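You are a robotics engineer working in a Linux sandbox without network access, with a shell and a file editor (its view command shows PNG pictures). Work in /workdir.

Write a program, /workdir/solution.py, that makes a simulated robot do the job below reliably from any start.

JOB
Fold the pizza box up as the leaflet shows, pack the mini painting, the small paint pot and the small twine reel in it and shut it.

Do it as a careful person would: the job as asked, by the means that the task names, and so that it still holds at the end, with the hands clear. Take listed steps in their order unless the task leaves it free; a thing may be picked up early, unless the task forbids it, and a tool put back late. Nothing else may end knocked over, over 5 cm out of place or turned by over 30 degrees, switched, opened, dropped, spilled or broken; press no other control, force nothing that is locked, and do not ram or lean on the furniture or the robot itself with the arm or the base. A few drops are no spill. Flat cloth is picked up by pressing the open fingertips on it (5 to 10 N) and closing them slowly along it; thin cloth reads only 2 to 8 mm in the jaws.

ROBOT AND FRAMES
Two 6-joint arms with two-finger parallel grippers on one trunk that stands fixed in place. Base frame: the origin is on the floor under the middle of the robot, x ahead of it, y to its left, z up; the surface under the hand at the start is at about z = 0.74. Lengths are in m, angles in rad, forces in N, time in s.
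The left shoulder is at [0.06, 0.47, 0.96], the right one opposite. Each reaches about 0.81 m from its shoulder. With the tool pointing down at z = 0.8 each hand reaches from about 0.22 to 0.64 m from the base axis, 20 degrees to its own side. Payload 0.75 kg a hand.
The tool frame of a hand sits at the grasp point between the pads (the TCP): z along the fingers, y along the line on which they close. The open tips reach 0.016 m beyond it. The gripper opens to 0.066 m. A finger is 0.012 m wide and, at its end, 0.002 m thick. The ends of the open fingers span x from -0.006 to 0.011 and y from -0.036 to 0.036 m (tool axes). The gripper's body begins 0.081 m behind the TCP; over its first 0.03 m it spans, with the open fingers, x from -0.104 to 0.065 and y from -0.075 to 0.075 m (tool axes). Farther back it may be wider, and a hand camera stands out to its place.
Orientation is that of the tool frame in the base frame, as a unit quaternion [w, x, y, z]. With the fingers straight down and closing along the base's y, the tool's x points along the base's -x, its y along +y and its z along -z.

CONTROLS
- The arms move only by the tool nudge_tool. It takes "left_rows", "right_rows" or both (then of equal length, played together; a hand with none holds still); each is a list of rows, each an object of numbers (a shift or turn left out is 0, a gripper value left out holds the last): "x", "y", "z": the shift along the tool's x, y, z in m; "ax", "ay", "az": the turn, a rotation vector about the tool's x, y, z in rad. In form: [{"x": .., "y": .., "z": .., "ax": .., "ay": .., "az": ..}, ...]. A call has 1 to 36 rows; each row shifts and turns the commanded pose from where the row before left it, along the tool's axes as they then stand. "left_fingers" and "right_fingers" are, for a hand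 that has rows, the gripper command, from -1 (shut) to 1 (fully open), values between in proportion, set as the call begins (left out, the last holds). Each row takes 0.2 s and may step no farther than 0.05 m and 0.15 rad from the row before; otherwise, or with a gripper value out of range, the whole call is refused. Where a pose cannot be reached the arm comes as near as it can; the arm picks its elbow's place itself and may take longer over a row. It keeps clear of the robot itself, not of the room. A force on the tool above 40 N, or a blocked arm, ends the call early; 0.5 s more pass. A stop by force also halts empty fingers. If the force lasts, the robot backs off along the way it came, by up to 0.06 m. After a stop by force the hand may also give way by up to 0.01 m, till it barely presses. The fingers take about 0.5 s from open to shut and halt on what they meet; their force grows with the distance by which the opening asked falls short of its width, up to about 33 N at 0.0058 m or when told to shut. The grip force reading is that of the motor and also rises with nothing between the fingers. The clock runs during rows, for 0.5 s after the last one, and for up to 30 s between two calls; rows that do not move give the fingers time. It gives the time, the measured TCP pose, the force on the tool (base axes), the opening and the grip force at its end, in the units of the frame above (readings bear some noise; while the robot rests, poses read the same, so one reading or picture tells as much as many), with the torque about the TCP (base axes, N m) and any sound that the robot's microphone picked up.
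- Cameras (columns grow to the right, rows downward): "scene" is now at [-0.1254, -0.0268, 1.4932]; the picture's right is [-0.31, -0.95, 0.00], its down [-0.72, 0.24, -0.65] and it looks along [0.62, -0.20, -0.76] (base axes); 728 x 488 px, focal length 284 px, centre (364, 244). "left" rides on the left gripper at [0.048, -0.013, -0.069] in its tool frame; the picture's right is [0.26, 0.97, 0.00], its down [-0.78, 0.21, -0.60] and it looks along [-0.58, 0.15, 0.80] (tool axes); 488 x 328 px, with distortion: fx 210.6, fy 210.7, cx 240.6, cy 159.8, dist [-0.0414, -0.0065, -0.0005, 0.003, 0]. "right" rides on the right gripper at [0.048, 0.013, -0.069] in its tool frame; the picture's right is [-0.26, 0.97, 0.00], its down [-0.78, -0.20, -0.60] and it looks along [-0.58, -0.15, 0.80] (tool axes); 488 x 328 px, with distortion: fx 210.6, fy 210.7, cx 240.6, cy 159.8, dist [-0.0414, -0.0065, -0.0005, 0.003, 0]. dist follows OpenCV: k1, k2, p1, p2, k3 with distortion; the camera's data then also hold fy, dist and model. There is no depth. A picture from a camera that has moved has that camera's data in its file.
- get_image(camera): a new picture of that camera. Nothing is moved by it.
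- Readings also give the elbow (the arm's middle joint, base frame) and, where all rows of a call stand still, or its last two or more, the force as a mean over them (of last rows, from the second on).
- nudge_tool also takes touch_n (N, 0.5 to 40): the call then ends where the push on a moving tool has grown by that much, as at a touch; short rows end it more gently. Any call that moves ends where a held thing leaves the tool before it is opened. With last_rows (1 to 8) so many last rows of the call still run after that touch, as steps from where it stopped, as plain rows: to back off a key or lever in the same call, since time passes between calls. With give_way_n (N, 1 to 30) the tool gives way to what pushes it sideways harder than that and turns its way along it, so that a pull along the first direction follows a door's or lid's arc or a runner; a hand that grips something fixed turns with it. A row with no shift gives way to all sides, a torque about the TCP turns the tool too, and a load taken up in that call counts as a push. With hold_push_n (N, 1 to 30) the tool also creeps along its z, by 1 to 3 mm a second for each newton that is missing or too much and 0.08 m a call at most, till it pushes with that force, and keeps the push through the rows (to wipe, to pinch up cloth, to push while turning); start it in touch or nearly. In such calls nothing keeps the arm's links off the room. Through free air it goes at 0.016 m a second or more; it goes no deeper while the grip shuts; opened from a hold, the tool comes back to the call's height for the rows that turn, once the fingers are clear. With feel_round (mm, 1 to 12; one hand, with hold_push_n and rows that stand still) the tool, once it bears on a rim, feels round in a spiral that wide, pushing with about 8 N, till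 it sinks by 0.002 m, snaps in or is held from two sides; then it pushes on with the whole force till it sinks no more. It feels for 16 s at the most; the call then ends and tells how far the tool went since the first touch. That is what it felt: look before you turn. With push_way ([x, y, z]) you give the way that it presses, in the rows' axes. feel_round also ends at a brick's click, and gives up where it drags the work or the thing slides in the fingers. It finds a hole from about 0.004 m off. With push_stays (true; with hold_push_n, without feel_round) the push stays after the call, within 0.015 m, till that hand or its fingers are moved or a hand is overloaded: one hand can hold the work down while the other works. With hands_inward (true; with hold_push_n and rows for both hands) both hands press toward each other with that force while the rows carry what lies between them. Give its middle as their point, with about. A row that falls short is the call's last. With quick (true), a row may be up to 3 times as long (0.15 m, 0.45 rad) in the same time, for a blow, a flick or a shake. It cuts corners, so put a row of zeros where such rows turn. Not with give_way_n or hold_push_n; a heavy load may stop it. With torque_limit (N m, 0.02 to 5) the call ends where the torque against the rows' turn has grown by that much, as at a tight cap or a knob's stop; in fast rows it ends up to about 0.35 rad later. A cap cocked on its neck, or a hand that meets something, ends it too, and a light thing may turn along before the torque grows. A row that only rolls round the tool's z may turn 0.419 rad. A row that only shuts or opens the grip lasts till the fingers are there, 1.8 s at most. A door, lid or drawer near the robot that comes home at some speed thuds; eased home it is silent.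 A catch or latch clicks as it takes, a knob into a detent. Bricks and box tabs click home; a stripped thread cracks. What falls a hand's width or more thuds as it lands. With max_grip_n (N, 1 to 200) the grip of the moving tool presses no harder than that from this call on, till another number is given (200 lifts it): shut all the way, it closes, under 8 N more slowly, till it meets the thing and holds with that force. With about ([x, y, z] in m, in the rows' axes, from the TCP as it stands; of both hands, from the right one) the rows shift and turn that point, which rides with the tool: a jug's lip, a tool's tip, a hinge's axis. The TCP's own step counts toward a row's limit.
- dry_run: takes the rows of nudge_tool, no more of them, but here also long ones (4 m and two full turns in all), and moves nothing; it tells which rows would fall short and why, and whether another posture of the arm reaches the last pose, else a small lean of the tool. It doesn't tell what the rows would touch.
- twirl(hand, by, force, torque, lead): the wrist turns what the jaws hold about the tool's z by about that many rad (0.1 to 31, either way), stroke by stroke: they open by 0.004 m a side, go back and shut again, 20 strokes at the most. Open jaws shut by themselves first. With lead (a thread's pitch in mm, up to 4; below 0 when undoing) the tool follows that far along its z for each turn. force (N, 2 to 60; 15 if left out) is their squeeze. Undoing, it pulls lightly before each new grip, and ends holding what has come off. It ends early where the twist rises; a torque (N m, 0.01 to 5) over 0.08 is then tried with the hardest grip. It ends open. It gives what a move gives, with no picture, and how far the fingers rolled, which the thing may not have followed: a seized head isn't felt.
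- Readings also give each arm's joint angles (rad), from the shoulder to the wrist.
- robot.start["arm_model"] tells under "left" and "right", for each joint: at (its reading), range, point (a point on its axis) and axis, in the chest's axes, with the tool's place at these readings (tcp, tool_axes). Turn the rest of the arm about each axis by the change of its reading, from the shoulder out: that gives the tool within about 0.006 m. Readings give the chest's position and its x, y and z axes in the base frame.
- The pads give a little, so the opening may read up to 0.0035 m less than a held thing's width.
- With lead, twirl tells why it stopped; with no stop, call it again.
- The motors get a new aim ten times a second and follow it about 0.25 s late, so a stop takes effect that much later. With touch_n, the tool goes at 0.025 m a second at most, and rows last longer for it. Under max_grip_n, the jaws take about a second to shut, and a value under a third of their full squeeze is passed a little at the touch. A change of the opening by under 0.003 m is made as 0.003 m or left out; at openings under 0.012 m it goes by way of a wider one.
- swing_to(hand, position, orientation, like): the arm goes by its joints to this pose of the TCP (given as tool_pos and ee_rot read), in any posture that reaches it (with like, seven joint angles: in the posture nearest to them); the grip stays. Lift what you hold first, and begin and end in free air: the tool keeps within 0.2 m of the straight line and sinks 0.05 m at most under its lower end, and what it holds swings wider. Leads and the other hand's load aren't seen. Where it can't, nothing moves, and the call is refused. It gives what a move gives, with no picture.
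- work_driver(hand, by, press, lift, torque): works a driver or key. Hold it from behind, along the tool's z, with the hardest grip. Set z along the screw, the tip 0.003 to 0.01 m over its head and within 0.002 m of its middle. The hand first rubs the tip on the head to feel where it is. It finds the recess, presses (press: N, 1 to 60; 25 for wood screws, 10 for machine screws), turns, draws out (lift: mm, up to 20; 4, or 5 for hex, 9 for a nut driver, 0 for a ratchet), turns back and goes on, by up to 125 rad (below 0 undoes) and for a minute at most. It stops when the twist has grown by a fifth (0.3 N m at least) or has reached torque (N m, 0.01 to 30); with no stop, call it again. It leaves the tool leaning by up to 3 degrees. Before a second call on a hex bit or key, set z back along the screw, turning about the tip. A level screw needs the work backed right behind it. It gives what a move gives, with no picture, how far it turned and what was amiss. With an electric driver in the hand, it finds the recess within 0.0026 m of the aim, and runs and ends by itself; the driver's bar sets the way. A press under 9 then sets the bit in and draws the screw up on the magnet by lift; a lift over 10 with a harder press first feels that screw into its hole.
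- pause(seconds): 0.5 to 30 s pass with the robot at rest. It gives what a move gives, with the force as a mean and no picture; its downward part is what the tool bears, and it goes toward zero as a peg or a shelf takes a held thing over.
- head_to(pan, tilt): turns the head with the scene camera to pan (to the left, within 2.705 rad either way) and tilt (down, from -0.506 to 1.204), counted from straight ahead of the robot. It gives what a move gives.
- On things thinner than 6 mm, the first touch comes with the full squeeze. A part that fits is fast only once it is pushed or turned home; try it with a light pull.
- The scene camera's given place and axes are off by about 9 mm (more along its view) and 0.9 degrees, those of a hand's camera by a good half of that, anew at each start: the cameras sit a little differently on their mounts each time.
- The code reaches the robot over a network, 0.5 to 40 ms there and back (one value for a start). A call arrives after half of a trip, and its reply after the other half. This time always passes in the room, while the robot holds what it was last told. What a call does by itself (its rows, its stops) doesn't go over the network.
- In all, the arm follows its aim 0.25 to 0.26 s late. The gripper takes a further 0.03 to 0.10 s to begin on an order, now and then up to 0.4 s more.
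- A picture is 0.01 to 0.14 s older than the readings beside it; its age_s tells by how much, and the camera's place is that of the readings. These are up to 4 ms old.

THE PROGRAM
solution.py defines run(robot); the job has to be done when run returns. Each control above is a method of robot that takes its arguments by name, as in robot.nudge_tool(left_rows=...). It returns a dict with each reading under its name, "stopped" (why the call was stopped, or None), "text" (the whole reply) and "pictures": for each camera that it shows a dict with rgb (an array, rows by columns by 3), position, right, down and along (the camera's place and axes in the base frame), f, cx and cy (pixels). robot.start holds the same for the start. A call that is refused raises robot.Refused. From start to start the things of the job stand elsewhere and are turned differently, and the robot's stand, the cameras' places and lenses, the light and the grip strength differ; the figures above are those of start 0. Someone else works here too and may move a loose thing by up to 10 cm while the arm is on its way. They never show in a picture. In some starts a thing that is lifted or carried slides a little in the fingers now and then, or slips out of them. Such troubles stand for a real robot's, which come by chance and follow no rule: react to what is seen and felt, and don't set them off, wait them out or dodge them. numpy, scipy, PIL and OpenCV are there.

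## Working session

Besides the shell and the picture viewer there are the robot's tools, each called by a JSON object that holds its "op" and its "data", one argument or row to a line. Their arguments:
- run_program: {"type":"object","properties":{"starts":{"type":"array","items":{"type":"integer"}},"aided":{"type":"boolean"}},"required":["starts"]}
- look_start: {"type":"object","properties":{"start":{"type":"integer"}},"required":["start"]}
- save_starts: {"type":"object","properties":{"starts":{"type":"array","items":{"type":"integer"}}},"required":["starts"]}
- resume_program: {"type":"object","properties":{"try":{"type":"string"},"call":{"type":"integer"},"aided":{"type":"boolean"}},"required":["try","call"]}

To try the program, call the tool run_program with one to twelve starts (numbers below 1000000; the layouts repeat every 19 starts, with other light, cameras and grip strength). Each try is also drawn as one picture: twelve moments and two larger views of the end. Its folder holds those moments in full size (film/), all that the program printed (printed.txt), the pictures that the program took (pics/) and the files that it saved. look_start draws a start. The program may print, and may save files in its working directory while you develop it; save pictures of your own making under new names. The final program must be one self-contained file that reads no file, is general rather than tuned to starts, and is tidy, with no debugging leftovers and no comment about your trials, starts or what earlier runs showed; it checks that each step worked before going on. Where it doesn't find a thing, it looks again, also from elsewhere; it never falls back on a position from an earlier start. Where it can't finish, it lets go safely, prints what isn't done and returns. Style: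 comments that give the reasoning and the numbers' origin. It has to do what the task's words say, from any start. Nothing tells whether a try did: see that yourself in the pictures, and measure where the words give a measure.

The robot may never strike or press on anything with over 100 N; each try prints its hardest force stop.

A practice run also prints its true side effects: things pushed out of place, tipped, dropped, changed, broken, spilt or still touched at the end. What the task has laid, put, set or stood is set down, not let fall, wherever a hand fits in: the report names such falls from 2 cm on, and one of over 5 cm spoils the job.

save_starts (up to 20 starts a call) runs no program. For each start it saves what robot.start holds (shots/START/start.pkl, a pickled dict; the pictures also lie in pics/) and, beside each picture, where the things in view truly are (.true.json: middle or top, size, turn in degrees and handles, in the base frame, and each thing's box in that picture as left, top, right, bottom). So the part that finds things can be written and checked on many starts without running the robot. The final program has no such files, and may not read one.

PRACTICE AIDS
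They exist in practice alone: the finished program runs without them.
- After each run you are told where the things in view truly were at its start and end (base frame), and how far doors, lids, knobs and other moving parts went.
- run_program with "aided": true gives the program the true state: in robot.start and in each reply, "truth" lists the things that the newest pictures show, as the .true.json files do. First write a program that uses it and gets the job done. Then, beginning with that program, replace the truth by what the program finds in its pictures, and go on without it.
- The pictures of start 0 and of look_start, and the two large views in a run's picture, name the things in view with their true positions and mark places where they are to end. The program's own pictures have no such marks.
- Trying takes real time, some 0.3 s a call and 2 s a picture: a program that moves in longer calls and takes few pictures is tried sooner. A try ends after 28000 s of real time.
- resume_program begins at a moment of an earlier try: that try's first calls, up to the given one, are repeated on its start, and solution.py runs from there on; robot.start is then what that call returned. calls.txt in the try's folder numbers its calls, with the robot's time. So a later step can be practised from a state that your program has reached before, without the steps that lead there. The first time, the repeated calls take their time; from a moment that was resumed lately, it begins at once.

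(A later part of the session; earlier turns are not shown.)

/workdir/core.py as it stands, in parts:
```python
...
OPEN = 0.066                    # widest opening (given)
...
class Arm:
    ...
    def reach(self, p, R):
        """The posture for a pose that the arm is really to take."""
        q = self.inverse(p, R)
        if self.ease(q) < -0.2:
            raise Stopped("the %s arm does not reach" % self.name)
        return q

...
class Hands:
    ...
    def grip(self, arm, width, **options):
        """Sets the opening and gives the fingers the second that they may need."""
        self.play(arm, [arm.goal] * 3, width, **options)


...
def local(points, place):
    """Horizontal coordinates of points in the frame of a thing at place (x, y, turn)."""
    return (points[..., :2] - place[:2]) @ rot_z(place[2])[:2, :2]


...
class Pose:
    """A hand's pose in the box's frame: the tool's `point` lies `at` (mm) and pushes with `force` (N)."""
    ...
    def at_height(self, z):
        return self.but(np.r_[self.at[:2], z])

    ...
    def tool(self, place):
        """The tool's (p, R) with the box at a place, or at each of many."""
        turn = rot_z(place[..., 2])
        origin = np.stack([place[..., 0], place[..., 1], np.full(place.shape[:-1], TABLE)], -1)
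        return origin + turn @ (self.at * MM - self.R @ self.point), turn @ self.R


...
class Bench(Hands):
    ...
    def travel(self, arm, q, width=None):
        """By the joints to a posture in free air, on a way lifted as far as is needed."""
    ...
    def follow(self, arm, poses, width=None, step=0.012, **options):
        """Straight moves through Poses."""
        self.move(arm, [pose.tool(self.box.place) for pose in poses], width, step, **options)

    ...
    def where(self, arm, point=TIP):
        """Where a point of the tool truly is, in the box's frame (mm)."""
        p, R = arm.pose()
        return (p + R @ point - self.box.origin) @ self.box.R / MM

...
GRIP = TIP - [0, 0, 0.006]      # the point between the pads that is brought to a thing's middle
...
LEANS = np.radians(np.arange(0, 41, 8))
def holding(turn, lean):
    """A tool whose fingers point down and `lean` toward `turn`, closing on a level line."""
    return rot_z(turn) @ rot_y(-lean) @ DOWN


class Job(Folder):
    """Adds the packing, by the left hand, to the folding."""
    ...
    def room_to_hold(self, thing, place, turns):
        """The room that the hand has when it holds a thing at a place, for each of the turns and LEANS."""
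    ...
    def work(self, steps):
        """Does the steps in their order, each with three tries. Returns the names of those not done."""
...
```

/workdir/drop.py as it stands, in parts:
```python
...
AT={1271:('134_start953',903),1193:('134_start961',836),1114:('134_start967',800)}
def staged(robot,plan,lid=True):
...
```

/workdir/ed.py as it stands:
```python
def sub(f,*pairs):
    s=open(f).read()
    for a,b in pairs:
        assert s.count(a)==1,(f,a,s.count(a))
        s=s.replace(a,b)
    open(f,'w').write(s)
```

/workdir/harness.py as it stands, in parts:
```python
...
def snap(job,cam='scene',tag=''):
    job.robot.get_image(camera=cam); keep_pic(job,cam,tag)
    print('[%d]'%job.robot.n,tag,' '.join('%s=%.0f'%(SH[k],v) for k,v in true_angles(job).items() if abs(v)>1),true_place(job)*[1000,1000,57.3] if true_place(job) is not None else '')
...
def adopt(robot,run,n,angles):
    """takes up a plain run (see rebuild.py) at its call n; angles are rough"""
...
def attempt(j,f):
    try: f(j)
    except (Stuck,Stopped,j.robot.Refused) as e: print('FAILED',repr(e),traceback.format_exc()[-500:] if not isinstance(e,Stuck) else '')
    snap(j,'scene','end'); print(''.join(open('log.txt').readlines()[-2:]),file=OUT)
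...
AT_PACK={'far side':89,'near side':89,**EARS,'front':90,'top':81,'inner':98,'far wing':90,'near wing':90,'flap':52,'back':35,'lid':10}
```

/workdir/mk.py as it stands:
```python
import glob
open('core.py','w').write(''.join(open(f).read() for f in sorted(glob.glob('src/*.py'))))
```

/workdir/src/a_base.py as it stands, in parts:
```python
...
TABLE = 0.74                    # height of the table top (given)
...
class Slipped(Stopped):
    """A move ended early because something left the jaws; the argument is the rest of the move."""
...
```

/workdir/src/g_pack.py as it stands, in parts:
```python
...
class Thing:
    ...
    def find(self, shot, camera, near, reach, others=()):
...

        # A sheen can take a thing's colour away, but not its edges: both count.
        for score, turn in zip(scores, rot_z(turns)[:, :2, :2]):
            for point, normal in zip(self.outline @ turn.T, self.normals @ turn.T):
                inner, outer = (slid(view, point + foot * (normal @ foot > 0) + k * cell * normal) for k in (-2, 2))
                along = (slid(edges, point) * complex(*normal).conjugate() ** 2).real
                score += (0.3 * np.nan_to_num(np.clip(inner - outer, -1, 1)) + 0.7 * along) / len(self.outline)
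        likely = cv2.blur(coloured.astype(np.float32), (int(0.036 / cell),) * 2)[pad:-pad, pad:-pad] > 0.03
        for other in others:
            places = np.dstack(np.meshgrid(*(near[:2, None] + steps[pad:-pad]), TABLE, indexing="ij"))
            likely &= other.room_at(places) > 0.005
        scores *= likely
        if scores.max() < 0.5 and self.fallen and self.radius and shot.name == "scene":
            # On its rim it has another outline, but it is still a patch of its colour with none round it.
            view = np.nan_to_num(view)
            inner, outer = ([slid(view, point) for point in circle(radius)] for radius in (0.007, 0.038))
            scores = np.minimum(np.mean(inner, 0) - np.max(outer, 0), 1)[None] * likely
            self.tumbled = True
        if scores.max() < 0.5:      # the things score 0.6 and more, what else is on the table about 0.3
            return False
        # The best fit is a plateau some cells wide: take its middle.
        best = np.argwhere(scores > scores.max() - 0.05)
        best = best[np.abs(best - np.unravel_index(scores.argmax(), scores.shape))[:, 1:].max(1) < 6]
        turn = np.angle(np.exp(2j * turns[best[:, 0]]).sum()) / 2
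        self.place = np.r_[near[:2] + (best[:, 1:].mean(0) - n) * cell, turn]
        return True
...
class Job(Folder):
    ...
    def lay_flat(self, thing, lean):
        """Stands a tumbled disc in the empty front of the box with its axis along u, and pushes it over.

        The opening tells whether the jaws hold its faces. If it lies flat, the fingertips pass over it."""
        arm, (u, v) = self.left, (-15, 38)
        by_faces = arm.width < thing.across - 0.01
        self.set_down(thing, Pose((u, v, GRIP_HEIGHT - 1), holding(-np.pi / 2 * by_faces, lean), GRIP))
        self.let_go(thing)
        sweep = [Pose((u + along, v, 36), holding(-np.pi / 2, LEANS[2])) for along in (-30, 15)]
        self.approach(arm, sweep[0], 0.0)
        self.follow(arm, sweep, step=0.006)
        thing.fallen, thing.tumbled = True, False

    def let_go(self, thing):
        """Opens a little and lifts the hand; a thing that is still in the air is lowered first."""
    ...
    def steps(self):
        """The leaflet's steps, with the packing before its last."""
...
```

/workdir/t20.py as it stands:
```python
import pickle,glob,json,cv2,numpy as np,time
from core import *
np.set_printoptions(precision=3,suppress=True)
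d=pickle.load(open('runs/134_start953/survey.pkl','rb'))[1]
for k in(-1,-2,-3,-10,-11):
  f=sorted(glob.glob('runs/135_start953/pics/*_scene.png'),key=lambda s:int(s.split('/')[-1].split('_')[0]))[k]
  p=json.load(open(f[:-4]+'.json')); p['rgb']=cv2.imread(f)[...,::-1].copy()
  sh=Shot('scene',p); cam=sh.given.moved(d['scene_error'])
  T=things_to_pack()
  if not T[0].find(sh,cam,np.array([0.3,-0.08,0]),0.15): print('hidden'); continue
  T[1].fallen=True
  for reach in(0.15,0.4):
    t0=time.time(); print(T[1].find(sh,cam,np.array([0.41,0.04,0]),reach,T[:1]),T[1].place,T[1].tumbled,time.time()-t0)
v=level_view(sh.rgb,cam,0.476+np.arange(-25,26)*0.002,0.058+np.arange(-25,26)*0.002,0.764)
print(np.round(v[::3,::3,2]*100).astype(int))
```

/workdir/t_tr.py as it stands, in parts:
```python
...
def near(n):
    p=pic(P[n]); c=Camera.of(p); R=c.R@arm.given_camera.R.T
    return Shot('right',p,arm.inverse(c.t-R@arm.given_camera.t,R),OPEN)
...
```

```bash
cd /workdir && python3 - <<'E'
from ed import sub
sub('src/g_pack.py',
('''        for other in others:
            places = np.dstack(np.meshgrid(*(near[:2, None] + steps[pad:-pad]), TABLE, indexing="ij"))
''','''        places = np.dstack(np.meshgrid(*(near[:2, None] + steps[pad:-pad]), TABLE, indexing="ij"))
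        for other in others:
'''),
('''            scores = np.minimum(np.mean(inner, 0) - np.max(outer, 0), 1)[None] * likely
''','''            away = np.linalg.norm(local(places, near), axis=-1)     # of two such patches the nearer is taken
            scores = (np.minimum(np.mean(inner, 0) - np.max(outer, 0), 1) - away)[None] * likely
'''),
('''        self.let_go(thing)
        sweep =''','''        self.let_go(thing)
        thing.fallen = True
        sweep ='''),
('''        thing.fallen, thing.tumbled = True, False
''','''        thing.tumbled = False
'''))
E
python3 mk.py; python3 t20.py | head -10; cat > solution.py <<'E'
import sys; sys.path.insert(0,'/workdir')
from drop import *
def run(robot):
    staged(robot,{'painting':[(1,0.7)],'pot':[(2,0.5)],'reel':[(2,1.0)]})
E
cat > dl.sh <<'E'
cut -c1-170 runs/$1/log.txt | grep -E "DROP|^    \{|let go|UNDONE|Trouble|Done|FAILED|STOPPED|NONE|tilt|plan" | head -${2:-60}
E
```

```text
True [0.472 0.063 0.   ] True 0.013216972351074219
True [0.472 0.063 0.   ] True 0.06487488746643066
True [0.472 0.063 0.   ] True 0.012497901916503906
True [0.472 0.063 0.   ] True 0.05692410469055176
True [0.472 0.063 0.   ] True 0.012786626815795898
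True [0.472 0.063 0.   ] True 0.05921363830566406
True [0.472 0.063 0.   ] True 0.013039112091064453
True [0.472 0.063 0.   ] True 0.05785083770751953
True [0.472 0.063 0.   ] True 0.01267385482788086
True [0.472 0.063 0.   ] True 0.057183027267456055
```

{"op": "resume_program", "data": {
  "try": "134_start953",
  "call": 903,
  "aided": true
}}

```text
start 953: the program ran to its end; ended at 1665 s after 259 calls; force stops 0; side effects: kit twine was dropped, not set down; small twine reel was let fall 6 cm into its place; picture: runs/136_start953/film.png
truly, at the start (base frame, m): pizza box middle [0.418, -0.153, 0.741], turned -171.0 degrees; mini painting middle [0.332, 0.159, 0.752], turned 97.0 degrees; pizza box inside top [0.418, -0.154, 0.743], turned -171.0 degrees; small paint pot middle [0.421, 0.169, 0.754], turned 97.0 degrees; small twine reel middle [0.499, 0.178, 0.754], turned 97.0 degrees; kit tray middle [0.411, 0.168, 0.745], turned 97.0 degrees; pizza box right side middle [0.304, -0.171, 0.741], turned to 0.0 degrees (shut 90.0, open 0.0); pizza box right front ear middle [0.285, -0.05, 0.741], turned to -0.0 degrees (shut 90.0, open 0.0); pizza box front wall middle [0.399, -0.033, 0.741], turned to -0.0 degrees (shut 90.0, open 0.0); pizza box wall top middle [0.395, -0.006, 0.741], turned to -0.0 degrees (shut 90.0, open 0.0); pizza box inner wall middle [0.391, 0.02, 0.741], turned to 0.0 degrees (shut 90.0, open 0.0); pizza box right back ear middle [0.322, -0.289, 0.741], turned to 0.0 degrees (shut 90.0, open 0.0); pizza box back wall middle [0.437, -0.272, 0.741], turned to -0.0 degrees (shut 90.0, open 0.0); pizza box left side middle [0.532, -0.135, 0.741], turned to 0.0 degrees (shut 90.0, open 0.0); pizza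 box left front ear middle [0.513, -0.014, 0.741], turned to -0.0 degrees (shut 90.0, open 0.0); pizza box left back ear middle [0.551, -0.254, 0.741], turned to 0.0 degrees (shut 90.0, open 0.0)
truly, at the end (base frame, m): pizza box middle [0.349, -0.151, 0.741], turned 177.0 degrees; mini painting middle [0.313, -0.192, 0.751], turned 175.0 degrees; pizza box inside top [0.349, -0.153, 0.743], turned 177.0 degrees; small paint pot middle [0.389, -0.177, 0.753], turned -123.0 degrees; small twine reel middle [0.359, -0.106, 0.753], turned -12.0 degrees; yellow t-shirt middle [0.565, 0.405, 0.762], its own corners (two of the hem, then the upper outer ends) [[0.616, 0.428, 0.743], [0.561, 0.399, 0.742], [0.533, 0.467, 0.741], [0.609, 0.29, 0.741]], the middle of its top edge [0.52, 0.37, 0.742], 22% lying open; pizza box back wall middle [0.345, -0.248, 0.766], turned to 87.6 degrees (shut 90.0, open 0.0); pizza box right back ear middle [0.28, -0.241, 0.766], turned to 89.6 degrees (shut 90.0, open 0.0); pizza box left back ear middle [0.41, -0.247, 0.766], turned to 89.8 degrees (shut 90.0, open 0.0)
truly, parts that move: pizza box right side turns from 90 (shut) to 0 (open) degrees: 0 at the start, 0 to 89.6 on the way, 89.6 at the end; pizza box right front ear turns from 90 (shut) to 0 (open) degrees: -0 at the start, -0 to 89.6 on the way, 89.6 at the end; pizza box front wall turns from 90 (shut) to 0 (open) degrees: -0 at the start, -0 to 89.5 on the way, 89.5 at the end; pizza box wall top turns from 90 (shut) to 0 (open) degrees: -0 at the start, -0 to 79.6 on the way, 79.6 at the end; pizza box inner wall turns from 90 (shut) to 0 (open) degrees: 0 at the start, 0 to 99.7 on the way, 99.4 at the end; pizza box right back ear turns from 90 (shut) to 0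 (open) degrees: 0 at the start, 0 to 90.1 on the way, 89.6 at the end; pizza box back wall turns from 90 (shut) to 0 (open) degrees: -0 at the start, -0 to 90.5 on the way, 87.6 at the end; pizza box left side turns from 90 (shut) to 0 (open) degrees: 0 at the start, 0 to 89.6 on the way, 89.6 at the end
UNDONE []
[1162] end fS=89 nS=89 fFE=90 nFE=90 fBE=90 nBE=90 F=90 T=79 I=100 B=88 L=64 fW=92 nW=94 P=60 [ 349. -151.   -3.]
```

```bash
cd /workdir && sh dl.sh 136_start953
```

```text
[916] plan mini painting take turn -173 lean 16 put turn -90 lean 16
[926] DROP painting at [-39.1 206.1  56.8]
    {'painting': ([0.331, 0.158, 0.752], 0)}
[929] let go mini painting fallen True tumbled False w 0.0 at [-37.4 206.1  60. ] F [1.6, -2.4, -3.9]
[938] plan mini painting take turn -173 lean 16 put turn -90 lean 16
[954] let go mini painting fallen False tumbled False w 49.3 at [-32.6 -36.9   9.7] F [-1.4, 2.9, 4.4]
[962] plan small paint pot take turn 30 lean 32 put turn -30 lean 32
[972] DROP pot at [57.7 98.8 74.2]
    {'pot': ([0.413, 0.071, 0.75], 180)}
[975] let go small paint pot fallen True tumbled False w 0.0 at [57.5 97.  74. ] F [2.2, -4.4, 0.5]
[982] find pot scene [409.  69.   0.] err [-4. -2.] tilt 180
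[983] plan small paint pot take turn -105 lean 32 put turn -30 lean 32
[986] find pot left [409.  74.   0.] err [-4.  3.] tilt 180
[988] find pot left [408.  71.   0.] err [-5.  0.] tilt 180
[998] let go small paint pot fallen False tumbled True w 43.7 at [-12.8  36.5  15.1] F [-2.0, 6.4, 6.7]
[1006] let go small paint pot fallen True tumbled False w 0.0 at [-2.  40.4 41.3] F [-5.8, 7.0, 1.2]
[1013] find pot scene [335. -13.   0.] err [-3. -0.] tilt 180
[1014] plan small paint pot take turn 30 lean 16 put turn -45 lean 16
[1017] find pot left [332. -15.   0.] err [-6. -2.] tilt 180
[1019] find pot left [330. -14.   0.] err [-8. -1.] tilt 180
[1029] let go small paint pot fallen False tumbled False w 43.4 at [ 39.3 -25.8  11.2] F [-5.2, 8.4, 5.7]
[1037] plan small twine reel take turn 120 lean 0 put turn 105 lean 0
[1047] DROP reel at [ 4.8 39.5 78.7]
    {'reel': ([0.358, -0.011, 0.753], 0)}
[1050] let go small twine reel fallen True tumbled False w 0.0 at [ 6.  38.9 78.8] F [4.1, -4.3, 0.5]
[1058] plan small twine reel take turn 90 lean 0 put turn 105 lean 0
[1073] let go small twine reel fallen False tumbled True w 42.7 at [-14.1  39.6  12.8] F [-1.5, 2.7, 5.7]
[1081] let go small twine reel fallen True tumbled False w 0.0 at [-2.7 40.  41.7] F [-6.3, 7.2, 1.8]
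[1089] plan small twine reel take turn 75 lean 0 put turn 90 lean 0
[1104] let go small twine reel fallen False tumbled False w 42.3 at [ 8.4 44.4 11.9] F [-4.2, 5.0, 7.2]
Done after 1572 s: the packing
Done after 1660 s: shutting the lid
UNDONE []
```

```bash
cd /workdir && cat >> drop.py <<'E'

def rims(robot,plan,lid=True):
    """plan: thing -> (u, v, turn in degrees) where it is stood on its rim instead of being packed"""
    run,n=AT[round(robot.start['time'])]
    j=adopt(robot,run,n,AT_PACK)
    plan_holds,set_down=Job.plan_holds,Job.set_down
    def plan_(j,t):
        R,pose=plan_holds(j,t)
        if t.name.split()[-1] in plan:
            ways=np.radians(np.arange(0,360,15)); room=j.room_to_hold(t,t.place,ways)[:,-1]
            R=holding(ways[room.argmax()],LEANS[-1])
        return R,pose
    def set_(j,t,pose):
        k=t.name.split()[-1]
        if k not in plan: return set_down(j,t,pose)
        u,v,turn=plan.pop(k); arm=j.left
        p=Pose((u,v,25),holding(np.radians(turn),np.radians(-45)),GRIP)
        j.travel(arm,arm.reach(*p.at_height(95).tool(j.box.place))); j.follow(arm,[p,p],step=0.008)
        print('[%d] DROP on rim'%j.robot.n,k,j.where(arm,GRIP))
        j.carrying=False; j.grip(arm,OPEN); j.follow(arm,[p.at_height(95)]); j.grip(arm,0.0); j.carrying=True
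        snap(j,'scene','dropped'); print('   ',{t['name'].split()[-1]:(t['centre'],t.get('tilt')) for t in j.robot.fresh.values() if t['name'].split()[-1]==k})
        raise Slipped([])
    Job.plan_holds=plan_; Job.set_down=set_
    attempt(j,lambda j:print('UNDONE',j.work(j.steps()[-2:None if lid else -1])))
E
cat > solution.py <<'E'
import sys; sys.path.insert(0,'/workdir')
from drop import *
def run(robot):
    rims(robot,{'pot':(70,135,130),'reel':(90,130,100)},False)
E
```

```text
(no output)
```

{"op": "resume_program", "data": {
  "try": "134_start953",
  "call": 903,
  "aided": true
}}

```text
start 953: the program ran to its end; ended at 1579 s after 208 calls; force stops 0; side effects: none; picture: runs/137_start953/film.png
truly, at the start (base frame, m): pizza box middle [0.418, -0.153, 0.741], turned -171.0 degrees; mini painting middle [0.332, 0.159, 0.752], turned 97.0 degrees; pizza box inside top [0.418, -0.154, 0.743], turned -171.0 degrees; small paint pot middle [0.421, 0.169, 0.754], turned 97.0 degrees; small twine reel middle [0.499, 0.178, 0.754], turned 97.0 degrees; kit tray middle [0.411, 0.168, 0.745], turned 97.0 degrees; pizza box right side middle [0.304, -0.171, 0.741], turned to 0.0 degrees (shut 90.0, open 0.0); pizza box right front ear middle [0.285, -0.05, 0.741], turned to -0.0 degrees (shut 90.0, open 0.0); pizza box front wall middle [0.399, -0.033, 0.741], turned to -0.0 degrees (shut 90.0, open 0.0); pizza box wall top middle [0.395, -0.006, 0.741], turned to -0.0 degrees (shut 90.0, open 0.0); pizza box inner wall middle [0.391, 0.02, 0.741], turned to 0.0 degrees (shut 90.0, open 0.0); pizza box right back ear middle [0.322, -0.289, 0.741], turned to 0.0 degrees (shut 90.0, open 0.0); pizza box back wall middle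 [0.437, -0.272, 0.741], turned to -0.0 degrees (shut 90.0, open 0.0); pizza box left side middle [0.532, -0.135, 0.741], turned to 0.0 degrees (shut 90.0, open 0.0); pizza box left front ear middle [0.513, -0.014, 0.741], turned to -0.0 degrees (shut 90.0, open 0.0); pizza box left back ear middle [0.551, -0.254, 0.741], turned to 0.0 degrees (shut 90.0, open 0.0)
truly, at the end (base frame, m): pizza box middle [0.347, -0.043, 0.741], turned 172.0 degrees; mini painting middle [0.309, -0.082, 0.751], turned 170.0 degrees; pizza box inside top [0.347, -0.045, 0.743], turned 172.0 degrees; small paint pot middle [0.383, -0.076, 0.753], turned -163.0 degrees; small twine reel middle [0.362, -0.004, 0.753], turned -129.0 degrees; pizza box lid flap middle [0.308, -0.314, 0.904], turned to 60.5 degrees (shut 90.0, open 0.0); pizza box lid middle [0.317, -0.249, 0.826], turned to 7.6 degrees (shut 90.0, open 0.0); pizza box left lid wing middle [0.404, -0.251, 0.843], turned to 92.2 degrees (shut 90.0, open 0.0); pizza box right lid wing middle [0.234, -0.227, 0.843], turned to 93.6 degrees (shut 90.0, open 0.0); yellow t-shirt middle [0.565, 0.405, 0.762], its own corners (two of the hem, then the upper outer ends) [[0.616, 0.428, 0.743], [0.561, 0.399, 0.742], [0.533, 0.467, 0.741], [0.609, 0.29, 0.741]], the middle of its top edge [0.52, 0.37, 0.742], 22% lying open
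truly, parts that move: pizza box right side turns from 90 (shut) to 0 (open) degrees: 0 at the start, 0 to 89.5 on the way, 89.3 at the end; pizza box right front ear turns from 90 (shut) to 0 (open) degrees: -0 at the start, -0 to 89.6 on the way, 89.6 at the end; pizza box front wall turns from 90 (shut) to 0 (open) degrees: -0 at the start, -0 to 89.5 on the way, 89.5 at the end; pizza box wall top turns from 90 (shut) to 0 (open) degrees: -0 at the start, -0 to 79.3 on the way, 79.3 at the end; pizza box inner wall turns from 90 (shut) to 0 (open) degrees: 0 at the start, 0 to 99.7 on the way, 99.7 at the end; pizza box right back ear turns from 90 (shut) to 0 (open) degrees: 0 at the start, 0 to 90.1 on the way, 89.9 at the end; pizza box back wall turns from 90 (shut) to 0 (open) degrees: -0 at the start, -0 to 35 on the way, 32.4 at the end; pizza box left side turns from 90 (shut) to 0 (open) degrees: 0 at the start, 0 to 88.7 on the way, 88.7 at the end
UNDONE []
[1111] end fS=89 nS=89 fFE=90 nFE=90 fBE=90 nBE=90 F=90 T=79 I=100 B=32 L=8 fW=92 nW=94 P=60 [347. -43.  -8.]
```

```bash
cd /workdir && sh dl.sh 137_start953
```

```text
[916] plan mini painting take turn -173 lean 16 put turn -90 lean 16
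[932] let go mini painting fallen False tumbled False w 49.3 at [-31.  -36.1   9.5] F [-4.7, 9.8, 5.4]
[940] plan small paint pot take turn 30 lean 32 put turn -30 lean 32
[951] DROP on rim pot [ 69.5 135.1  23.3]
    {'pot': ([0.445, 0.059, 0.75], 0)}
[955] let go small paint pot fallen True tumbled False w 0.0 at [ 71.3 134.6  94.4] F [0.2, -0.1, -2.7]
[963] plan small paint pot take turn -105 lean 32 put turn -30 lean 32
[978] let go small paint pot fallen False tumbled True w 43.7 at [-11.9  38.6  15.2] F [-3.9, 4.8, 10.1]
[986] let go small paint pot fallen True tumbled False w 0.0 at [-2.  40.5 41. ] F [-5.3, 7.4, 1.7]
[994] plan small paint pot take turn 45 lean 16 put turn -45 lean 16
[1009] let go small paint pot fallen False tumbled False w 42.7 at [ 39.4 -26.4  11.4] F [3.1, -4.0, 7.0]
[1017] plan small twine reel take turn 120 lean 0 put turn 105 lean 0
[1028] DROP on rim reel [ 89.5 130.8  25.1]
    {'reel': ([0.45, 0.095, 0.756], 164)}
[1032] let go small twine reel fallen True tumbled False w 0.3 at [ 89.2 128.6  97.1] F [3.0, -1.1, -4.5]
[1040] find reel scene [447.  93.   0.] err [-3. -2.] tilt 164
[1040] plan small twine reel take turn 75 lean 0 put turn 105 lean 0
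[1043] find reel left [445.  93.   0.] err [-5. -2.] tilt 164
[1045] find reel left NONE [0.538, 0.062, 0.75] 
[1048] let go small twine reel fallen True tumbled True w 0.0 at [ 79.3 155.5  12.1] F [-2.0, 2.0, 1.6]
[1056] find reel scene [532.  59.   0.] err [-6. -3.] tilt 180
[1056] plan small twine reel take turn -45 lean 16 put turn -105 lean 16
[1059] find reel left [533.  56.   0.] err [-5. -6.] tilt 180
[1061] find reel left [533.  57.   0.] err [-5. -5.] tilt 180
[1071] let go small twine reel fallen False tumbled True w 43.0 at [-11.4  39.1  14.5] F [-2.8, 7.3, 8.3]
[1079] let go small twine reel fallen True tumbled False w 0.0 at [-2.1 39.6 41.4] F [-5.6, 7.9, 2.2]
[1087] find reel scene [336.  -6.   0.] err [-4. -1.] tilt 180
[1087] plan small twine reel take turn 90 lean 0 put turn 90 lean 0
[1090] find reel left [334.  -5.   0.] err [-6. -0.] tilt 180
[1092] find reel left [334.  -5.   0.] err [-6.  0.] tilt 180
[1102] let go small twine reel fallen False tumbled False w 42.3 at [ 9.1 43.3 11.8] F [1.1, -1.1, 5.7]
Done after 1578 s: the packing
UNDONE []
```

```bash
cd /workdir && python3 - <<'E'
from ed import sub
sub('drop.py',
("""        print('[%d] DROP on rim'%j.robot.n,k,j.where(arm,GRIP))
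        j.carrying=False; j.grip(arm,OPEN); j.follow(arm,[p.at_height(95)]); j.grip(arm,0.0); j.carrying=True
""","""        def true():
            snap(j,'left','rim'); j.robot.get_image(camera='scene'); T=j.robot.truth[t.name]; print('    {',T['centre'],T.get('tilt')); return T
        T=true(); lean=np.clip(-45-(85-T['tilt']),-58,-30)
        p=Pose((u,v,25+(0.7625-T['centre'][2])*1e3),holding(np.radians(turn),np.radians(lean)),GRIP); j.follow(arm,[p,p,p]); true()
        print('[%d] DROP on rim'%j.robot.n,k,j.where(arm,GRIP))
        j.carrying=False; j.grip(arm,0.05); true(); j.grip(arm,OPEN); true(); j.follow(arm,[p.at_height(95)]); j.grip(arm,0.0); j.carrying=True
"""))
E
cat > solution.py <<'E'
import sys; sys.path.insert(0,'/workdir')
from drop import *
def run(robot):
    rims(robot,{'pot':(135,110,130),'reel':(150,90,100)},False)
E
```

```text
(no output)
```

{"op": "resume_program", "data": {
  "try": "134_start953",
  "call": 903,
  "aided": true
}}

```text
start 953: the program ran to its end; ended at 1547 s after 212 calls; force stops 0; side effects: none; picture: runs/138_start953/film.png
truly, at the start (base frame, m): pizza box middle [0.418, -0.153, 0.741], turned -171.0 degrees; mini painting middle [0.332, 0.159, 0.752], turned 97.0 degrees; pizza box inside top [0.418, -0.154, 0.743], turned -171.0 degrees; small paint pot middle [0.421, 0.169, 0.754], turned 97.0 degrees; small twine reel middle [0.499, 0.178, 0.754], turned 97.0 degrees; kit tray middle [0.411, 0.168, 0.745], turned 97.0 degrees; pizza box right side middle [0.304, -0.171, 0.741], turned to 0.0 degrees (shut 90.0, open 0.0); pizza box right front ear middle [0.285, -0.05, 0.741], turned to -0.0 degrees (shut 90.0, open 0.0); pizza box front wall middle [0.399, -0.033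, 0.741], turned to -0.0 degrees (shut 90.0, open 0.0); pizza box wall top middle [0.395, -0.006, 0.741], turned to -0.0 degrees (shut 90.0, open 0.0); pizza box inner wall middle [0.391, 0.02, 0.741], turned to 0.0 degrees (shut 90.0, open 0.0); pizza box right back ear middle [0.322, -0.289, 0.741], turned to 0.0 degrees (shut 90.0, open 0.0); pizza box back wall middle [0.437, -0.272, 0.741], turned to -0.0 degrees (shut 90.0, open 0.0); pizza box left side middle [0.532, -0.135, 0.741], turned to 0.0 degrees (shut 90.0, open 0.0); pizza box left front ear middle [0.513, -0.014, 0.741], turned to -0.0 degrees (shut 90.0, open 0.0); pizza box left back ear middle [0.551, -0.254, 0.741], turned to 0.0 degrees (shut 90.0, open 0.0)
truly, at the end (base frame, m): pizza box middle [0.338, -0.063, 0.741], turned 174.0 degrees; mini painting middle [0.305, -0.09, 0.751], turned 173.0 degrees; pizza box inside top [0.338, -0.065, 0.743], turned 174.0 degrees; small paint pot middle [0.376, -0.091, 0.753], turned -69.0 degrees; small twine reel middle [0.356, -0.017, 0.753], turned 105.0 degrees; pizza box lid flap middle [0.308, -0.336, 0.904], turned to 60.5 degrees (shut 90.0, open 0.0); pizza box lid middle [0.315, -0.27, 0.826], turned to 7.7 degrees (shut 90.0, open 0.0); pizza box left lid wing middle [0.402, -0.269, 0.842], turned to 92.3 degrees (shut 90.0, open 0.0); pizza box right lid wing middle [0.231, -0.251, 0.842], turned to 93.6 degrees (shut 90.0, open 0.0); yellow t-shirt middle [0.565, 0.405, 0.762], its own corners (two of the hem, then the upper outer ends) [[0.616, 0.428, 0.743], [0.561, 0.399, 0.742], [0.533, 0.467, 0.741], [0.609, 0.29, 0.741]], the middle of its top edge [0.52, 0.37, 0.742], 22% lying open
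truly, parts that move: pizza box right side turns from 90 (shut) to 0 (open) degrees: 0 at the start, 0 to 89.5 on the way, 89.4 at the end; pizza box right front ear turns from 90 (shut) to 0 (open) degrees: -0 at the start, -0 to 89.6 on the way, 89.6 at the end; pizza box front wall turns from 90 (shut) to 0 (open) degrees: -0 at the start, -0 to 89.5 on the way, 89.5 at the end; pizza box wall top turns from 90 (shut) to 0 (open) degrees: -0 at the start, -0 to 79.3 on the way, 79.3 at the end; pizza box inner wall turns from 90 (shut) to 0 (open) degrees: 0 at the start, 0 to 99.7 on the way, 99.7 at the end; pizza box right back ear turns from 90 (shut) to 0 (open) degrees: 0 at the start, 0 to 90.1 on the way, 90 at the end; pizza box back wall turns from 90 (shut) to 0 (open) degrees: -0 at the start, -0 to 35 on the way, 32.1 at the end; pizza box left side turns from 90 (shut) to 0 (open) degrees: 0 at the start, 0 to 88.7 on the way, 88.7 at the end
UNDONE []
[1115] end fS=89 nS=89 fFE=90 nFE=90 fBE=90 nBE=90 F=90 T=79 I=100 B=32 L=8 fW=92 nW=94 P=60 [338. -63.  -6.]
```

```bash
cd /workdir && sh dl.sh 138_start953
```

```text
[916] plan mini painting take turn -173 lean 16 put turn -90 lean 16
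[932] let go mini painting fallen False tumbled False w 49.3 at [-31.6 -35.9   9.8] F [-2.3, 5.7, 4.3]
[940] plan small paint pot take turn 30 lean 32 put turn -30 lean 32
    { [0.49, 0.04, 0.768] 85
    { [0.491, 0.041, 0.762] 85
[956] DROP on rim pot [135.9 110.3  18.8]
    { [0.492, 0.039, 0.762] 80
    { [0.492, 0.039, 0.762] 80
    {'pot': ([0.492, 0.039, 0.762], 80)}
[965] let go small paint pot fallen True tumbled False w 0.0 at [133.2 109.   95. ] F [0.2, -0.9, -4.7]
[972] find pot scene [491.  32.   0.] err [-1. -7.] tilt 80
[973] plan small paint pot take turn -105 lean 32 put turn -30 lean 32
[976] find pot left NONE [0.492, 0.039, 0.762] 
[978] find pot left NONE [0.492, 0.039, 0.762] 
[988] let go small paint pot fallen False tumbled True w 20.3 at [-14.9  37.3  14.2] F [-3.4, 6.1, 8.6]
[996] let go small paint pot fallen True tumbled False w 0.0 at [-0.8 40.3 41.6] F [-6.4, 8.3, 0.7]
[1004] plan small paint pot take turn -75 lean 16 put turn -45 lean 16
[1019] let go small paint pot fallen False tumbled False w 43.7 at [ 41.1 -25.9  13.7] F [-8.0, 12.7, 9.0]
[1027] plan small twine reel take turn 120 lean 0 put turn 105 lean 0
    { [0.493, 0.018, 0.769] 84
    { [0.493, 0.018, 0.763] 86
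[1043] DROP on rim reel [148.7  90.8  17.3]
    { [0.491, 0.02, 0.762] 90
    { [0.491, 0.02, 0.762] 90
    {'reel': ([0.491, 0.02, 0.762], 90)}
[1052] let go small twine reel fallen True tumbled False w 0.0 at [150.3  91.4  96.3] F [2.6, -1.4, -4.6]
[1060] find reel scene [488.  18.   0.] err [-3. -2.] tilt 90
[1060] plan small twine reel take turn -30 lean 16 put turn -105 lean 16
[1063] find reel left NONE [0.491, 0.02, 0.762] 
[1065] find reel left NONE [0.491, 0.02, 0.762] 
[1075] let go small twine reel fallen False tumbled True w 19.2 at [-16.   37.8  14.4] F [-3.8, 7.7, 8.7]
[1083] let go small twine reel fallen True tumbled False w 0.0 at [-2.6 40.9 42.1] F [-5.1, 8.6, 1.9]
[1091] find reel scene [352. -24.   0.] err [-4. -0.] tilt 180
[1091] plan small twine reel take turn -90 lean 8 put turn -75 lean 8
[1094] find reel left [350. -26.   0.] err [-6. -2.] tilt 180
[1096] find reel left [351. -26.   0.] err [-5. -2.] tilt 180
[1106] let go small twine reel fallen False tumbled False w 42.7 at [13.2 44.4 14.4] F [0.2, 1.2, 9.3]
Done after 1546 s: the packing
UNDONE []
```

```bash
cd /workdir && cat > solution.py <<'E'
import sys; sys.path.insert(0,'/workdir')
from drop import *
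def run(robot):
    if round(robot.start['time'])==1114: rims(robot,{'pot':(140,100,150),'reel':(150,90,70)},False)
    else: staged(robot,{'painting':[(2,0.55)],'pot':[(2,0.6),(2,0.5)],'reel':[(2,0.6)]})
E
```

```text
(no output)
```

{"op": "resume_program", "data": {
  "try": "134_start967",
  "call": 800,
  "aided": true
}}

```text
start 967: the program ran to its end; ended at 1346 s after 375 calls; force stops 2, the hardest at 44 N; side effects: none; picture: runs/139_start967/film.png
truly, at the start (base frame, m): pizza box middle [0.311, -0.056, 0.741], turned 167.0 degrees; mini painting middle [0.482, 0.257, 0.752], turned -97.0 degrees; pizza box inside top [0.311, -0.058, 0.743], turned 167.0 degrees; small paint pot middle [0.393, 0.267, 0.754], turned -97.0 degrees; small twine reel middle [0.315, 0.277, 0.754], turned -97.0 degrees; pizza box right side middle [0.198, -0.031, 0.741], turned to 0.0 degrees (shut 90.0, open 0.0); pizza box back wall middle [0.284, -0.174, 0.741], turned to -0.0 degrees (shut 90.0, open 0.0); pizza box front wall middle [0.338, 0.062, 0.741], turned to -0.0 degrees (shut 90.0, open 0.0); kit tray middle [0.403, 0.266, 0.745], turned -97.0 degrees; pizza box right back ear middle [0.172, -0.148, 0.741], turned to 0.0 degrees (shut 90.0, open 0.0); pizza box left side middle [0.424, -0.082, 0.741], turned to 0.0 degrees (shut 90.0, open 0.0); pizza box right front ear middle [0.225, 0.089, 0.741], turned to -0.0 degrees (shut 90.0, open 0.0); pizza box wall top middle [0.344, 0.088, 0.741], turned to -0.0 degrees (shut 90.0, open 0.0); pizza box inner wall middle [0.349, 0.115, 0.741], turned to 0.0 degrees (shut 90.0, open 0.0); pizza box left back ear middle [0.397, -0.199, 0.741], turned to 0.0 degrees (shut 90.0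, open 0.0); pizza box left front ear middle [0.451, 0.038, 0.741], turned to -0.0 degrees (shut 90.0, open 0.0)
truly, at the end (base frame, m): pizza box middle [0.326, -0.057, 0.741], turned 173.0 degrees; mini painting middle [0.386, -0.101, 0.751], turned 173.0 degrees; pizza box inside top [0.325, -0.059, 0.743], turned 173.0 degrees; small paint pot middle [0.533, 0.0, 0.75], turned -180.0 degrees; small twine reel middle [0.315, 0.277, 0.754], turned -97.0 degrees; pizza box lid flap middle [0.293, -0.326, 0.908], turned to 60.2 degrees (shut 90.0, open 0.0); pizza box lid middle [0.301, -0.262, 0.828], turned to 8.4 degrees (shut 90.0, open 0.0); yellow t-shirt middle [0.515, 0.505, 0.762], its own corners (two of the hem, then the upper outer ends) [[0.565, 0.529, 0.743], [0.511, 0.5, 0.742], [0.482, 0.567, 0.741], [0.559, 0.39, 0.741]], the middle of its top edge [0.469, 0.47, 0.742], 22% lying open; pizza box left lid wing middle [0.388, -0.262, 0.844], turned to 91.4 degrees (shut 90.0, open 0.0); pizza box right lid wing middle [0.217, -0.241, 0.844], turned to 93.6 degrees (shut 90.0, open 0.0); kit tray middle [0.403, 0.266, 0.745], turned -97.0 degrees
truly, parts that move: pizza box right side turns from 90 (shut) to 0 (open) degrees: 0 at the start, 0 to 162.6 on the way, 90.1 at the end; pizza box back wall turns from 90 (shut) to 0 (open) degrees: -0 at the start, -0.3 to 90.6 on the way, 33.9 at the end; pizza box front wall turns from 90 (shut) to 0 (open) degrees: -0 at the start, -1.3 to 90.7 on the way, 89.4 at the end; pizza box right back ear turns from 90 (shut) to 0 (open) degrees: 0 at the start, -78.6 to 172 on the way, 95.4 at the end; pizza box left side turns from 90 (shut) to 0 (open) degrees: 0 at the start, 0 to 147.1 on the way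, 89.1 at the end; pizza box right front ear turns from 90 (shut) to 0 (open) degrees: -0 at the start, -78.2 to 165.6 on the way, 89.6 at the end; pizza box wall top turns from 90 (shut) to 0 (open) degrees: -0 at the start, -0.2 to 97.3 on the way, 86.2 at the end; pizza box inner wall turns from 90 (shut) to 0 (open) degrees: 0 at the start, 0 to 109.8 on the way, 92.9 at the end
UNDONE ['the packing']
[1175] end fS=89 nS=90 fFE=90 nFE=90 fBE=90 nBE=95 F=89 T=86 I=93 B=34 L=8 fW=91 nW=94 P=60 [326. -57.  -7.]
```

{"op": "resume_program", "data": {
  "try": "134_start961",
  "call": 836,
  "aided": true
}}

```text
start 961: the program ran to its end; ended at 1337 s after 94 calls; force stops 7, the hardest at 40 N; side effects: none; picture: runs/140_start961/film.png
truly, at the start (base frame, m): pizza box middle [0.383, -0.257, 0.741], turned -153.0 degrees; mini painting middle [0.508, 0.11, 0.752], turned -86.0 degrees; pizza box inside top [0.384, -0.258, 0.743], turned -153.0 degrees; small paint pot middle [0.418, 0.103, 0.754], turned -86.0 degrees; small twine reel middle [0.34, 0.097, 0.754], turned -86.0 degrees; pizza box back wall middle [0.437, -0.365, 0.741], turned to -0.0 degrees (shut 90.0, open 0.0); pizza box right back ear middle [0.333, -0.416, 0.741], turned to 0.0 degrees (shut 90.0, open 0.0); pizza box left back ear middle [0.54, -0.312, 0.741], turned to 0.0 degrees (shut 90.0, open 0.0); pizza box right side middle [0.28, -0.308, 0.741], turned to 0.0 degrees (shut 90.0, open 0.0); pizza box left side middle [0.486, -0.205, 0.741], turned to 0.0 degrees (shut 90.0, open 0.0); kit tray middle [0.428, 0.104, 0.745], turned -86.0 degrees; pizza box inner wall middle [0.305, -0.1, 0.741], turned to 0.0 degrees (shut 90.0, open 0.0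); pizza box lid middle [0.489, -0.468, 0.741], turned to 0.0 degrees (shut 90.0, open 0.0); pizza box wall top middle [0.317, -0.124, 0.741], turned to -0.0 degrees (shut 90.0, open 0.0); pizza box front wall middle [0.329, -0.148, 0.741], turned to -0.0 degrees (shut 90.0, open 0.0); pizza box right lid wing middle [0.395, -0.518, 0.741], turned to 0.0 degrees (shut 90.0, open 0.0)
truly, at the end (base frame, m): pizza box middle [0.289, 0.431, 0.741], turned -91.0 degrees; mini painting middle [0.274, 0.496, 0.751], turned -91.0 degrees; pizza box inside top [0.29, 0.431, 0.743], turned -91.0 degrees; small paint pot middle [0.418, 0.103, 0.754], turned -86.0 degrees; small twine reel middle [0.34, 0.097, 0.754], turned -86.0 degrees; pizza box wall top middle [0.195, 0.433, 0.79], turned to 82.2 degrees (shut 90.0, open 0.0); pizza box left side middle [0.291, 0.522, 0.766], turned to 89.9 degrees (shut 90.0, open 0.0); pizza box left front ear middle [0.197, 0.495, 0.766], turned to 89.6 degrees (shut 90.0, open 0.0); pizza box inner wall middle [0.199, 0.433, 0.767], turned to 96.9 degrees (shut 90.0, open 0.0); pizza box front wall middle [0.192, 0.433, 0.766], turned to 89.5 degrees (shut 90.0, open 0.0); pizza box left back ear middle [0.382, 0.493, 0.766], turned to 91.9 degrees (shut 90.0, open 0.0); pizza box left lid wing middle [0.493, 0.512, 0.838], turned to 93.3 degrees (shut 90.0, open 0.0); pizza box right side middle [0.286, 0.34, 0.766], turned to 91.0 degrees (shut 90.0, open 0.0); pizza box back wall middle [0.406, 0.428, 0.754], turned to 30.3 degrees (shut 90.0, open 0.0); pizza box lid middle [0.499, 0.426, 0.822], turned to 7.2 degrees (shut 90.0, open 0.0); pizza box right back ear middle [0.38, 0.364, 0.765], turned to 90.2 degrees (shut 90.0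, open 0.0)
truly, parts that move: pizza box back wall turns from 90 (shut) to 0 (open) degrees: -0 at the start, -0.4 to 90.6 on the way, 30.3 at the end; pizza box right back ear turns from 90 (shut) to 0 (open) degrees: 0 at the start, -32.6 to 172 on the way, 90.2 at the end; pizza box left back ear turns from 90 (shut) to 0 (open) degrees: 0 at the start, -31.5 to 172 on the way, 91.9 at the end; pizza box right side turns from 90 (shut) to 0 (open) degrees: 0 at the start, 0 to 148.7 on the way, 91 at the end; pizza box left side turns from 90 (shut) to 0 (open) degrees: 0 at the start, 0 to 149.3 on the way, 89.9 at the end; pizza box inner wall turns from 90 (shut) to 0 (open) degrees: 0 at the start, 0 to 109.2 on the way, 96.9 at the end; pizza box lid turns from 90 (shut) to 0 (open) degrees: 0 at the start, -1.7 to 24 on the way, 7.2 at the end; pizza box wall top turns from 90 (shut) to 0 (open) degrees: -0 at the start, -0.2 to 97.3 on the way, 82.2 at the end
UNDONE ['the packing', 'shutting the lid']
[930] end fS=90 nS=91 fFE=90 nFE=90 fBE=92 nBE=90 F=90 T=82 I=97 B=30 L=7 fW=93 nW=93 P=61 [289. 431.  89.]
```

```bash
cd /workdir && sh dl.sh 139_start967 50; echo; sh dl.sh 140_start961 50
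```

```text
[813] plan mini painting take turn -5 lean 8 put turn -90 lean 8
[828] let go mini painting fallen False tumbled False w 49.2 at [-30.8 -36.9  13.2] F [-6.9, 14.2, 9.3]
[836] plan small paint pot take turn -150 lean 32 put turn -15 lean 32
    { [0.49, 0.024, 0.782] 87
    { [0.502, 0.023, 0.778] 86
[852] DROP on rim pot [157.6  98.3  35. ]
    { [0.533, 0.0, 0.75] 0
    { [0.533, 0.0, 0.75] 0
    {'pot': ([0.533, 0.0, 0.75], 0)}
[861] let go small paint pot fallen True tumbled False w 0.0 at [140.9 102.   94.1] F [1.6, -1.0, -4.3]
[870] plan mini painting take turn -97 lean 16 put turn -90 lean 16
[870] let go mini painting fallen False tumbled False w 58.7 at [-111.7  546.9  279.4] F [6.1, 0.2, 1.8]
[876] plan mini painting take turn -95 lean 16 put turn -90 lean 16
[876] let go mini painting fallen False tumbled False w 65.7 at [-112.3  546.3  289. ] F [0.2, -0.1, -4.4]
[882] plan mini painting take turn -97 lean 16 put turn -90 lean 16
[882] let go mini painting fallen False tumbled False w 65.7 at [-112.2  546.8  299.5] F [0.9, -0.6, -3.9]
[890] plan mini painting take turn -96 lean 16 put turn -90 lean 16
[890] let go mini painting fallen False tumbled False w 65.7 at [-111.8  545.9  277.2] F [-0.9, 0.7, 3.4]
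[896] plan mini painting take turn -95 lean 16 put turn -90 lean 16
[896] let go mini painting fallen False tumbled False w 65.7 at [-111.7  546.3  288.6] F [1.6, -0.5, -4.1]
[902] plan mini painting take turn -96 lean 16 put turn -90 lean 16
[902] let go mini painting fallen False tumbled False w 65.7 at [-111.6  546.3  299.4] F [0.7, 1.1, -4.2]
[910] plan mini painting take turn -97 lean 16 put turn -90 lean 16
[910] let go mini painting fallen False tumbled False w 65.7 at [-110.7  547.4  277.4] F [0.4, -0.6, 3.8]
[916] plan mini painting take turn -96 lean 16 put turn -90 lean 16
[916] let go mini painting fallen False tumbled False w 65.7 at [-110.8  547.3  288.5] F [1.4, -0.1, -4.4]
[922] plan mini painting take turn -95 lean 16 put turn -90 lean 16
[922] let go mini painting fallen False tumbled False w 65.7 at [-111.5  546.9  298.5] F [1.2, -0.5, -5.2]
[930] plan mini painting take turn -97 lean 16 put turn -90 lean 16
[930] let go mini painting fallen False tumbled False w 65.7 at [-111.4  547.1  278.5] F [-0.7, -0.1, 3.8]
[936] plan mini painting take turn -96 lean 16 put turn -90 lean 16
[936] let go mini painting fallen False tumbled False w 65.7 at [-112.1  547.2  289.1] F [0.6, 1.3, -3.8]
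[942] plan mini painting take turn -97 lean 16 put turn -90 lean 16
[942] let go mini painting fallen False tumbled False w 65.7 at [-112.1  546.4  299.3] F [1.5, 0.9, -3.8]
[950] plan mini painting take turn -96 lean 16 put turn -90 lean 16
[950] let go mini painting fallen False tumbled False w 65.7 at [-111.   545.8  277.5] F [0.2, -0.7, 3.3]
[956] plan mini painting take turn -95 lean 16 put turn -90 lean 16
[956] let go mini painting fallen False tumbled False w 65.7 at [-111.   545.9  287.4] F [1.1, 0.5, -5.4]
Trouble with the packing: the mini painting is not in the box
[963] plan mini painting take turn -96 lean 16 put turn -90 lean 16
[963] let go mini painting fallen False tumbled False w 65.7 at [-111.7  545.6  297.9] F [1.5, 0.2, -5.0]
[971] plan mini painting take turn -96 lean 16 put turn -90 lean 16
[971] let go mini painting fallen False tumbled False w 65.7 at [-111.9  547.1  278.9] F [-0.4, 0.5, 2.9]
[977] plan mini painting take turn -96 lean 16 put turn -90 lean 16
[977] let go mini painting fallen False tumbled False w 65.7 at [-112.9  547.1  289.1] F [0.2, 0.1, -4.2]
[983] plan mini painting take turn -96 lean 16 put turn -90 lean 16
[983] let go mini painting fallen False tumbled False w 65.7 at [-112.2  547.4  300. ] F [0.8, 0.6, -3.8]
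[991] plan mini painting take turn -97 lean 16 put turn -90 lean 16
[991] let go mini painting fallen False tumbled False w 65.7 at [-112.2  546.9  278.3] F [1.3, 0.5, 3.6]
[997] plan mini painting take turn -96 lean 16 put turn -90 lean 16

[865] plan mini painting take turn 7 lean 16 put turn -90 lean 16
[875] DROP painting at [79.3 30.3 76.8]
    {'painting': ([0.373, -0.045, 0.751], 0)}
[878] let go mini painting fallen True tumbled False w 0.0 at [79.6 30.7 75.8] F [-2.6, 5.1, -0.4]
[886] plan mini painting take turn -83 lean 16 put turn -90 lean 16
[894] let go mini painting fallen True tumbled False w 64.9 at [85.9  7.3 45. ] F [-1.0, 7.6, 21.6]
[902] plan mini painting take turn -90 lean 32 put turn -90 lean 32
[917] let go mini painting fallen True tumbled False w 52.3 at [-39.  575.1 278.4] F [5.9, 0.9, -0.2]
Trouble with the packing: the box is not as it should look
Trouble with the packing: the box is not as it should look
Trouble with the packing: the box is not as it should look
UNDONE ['the packing', 'shutting the lid']
```

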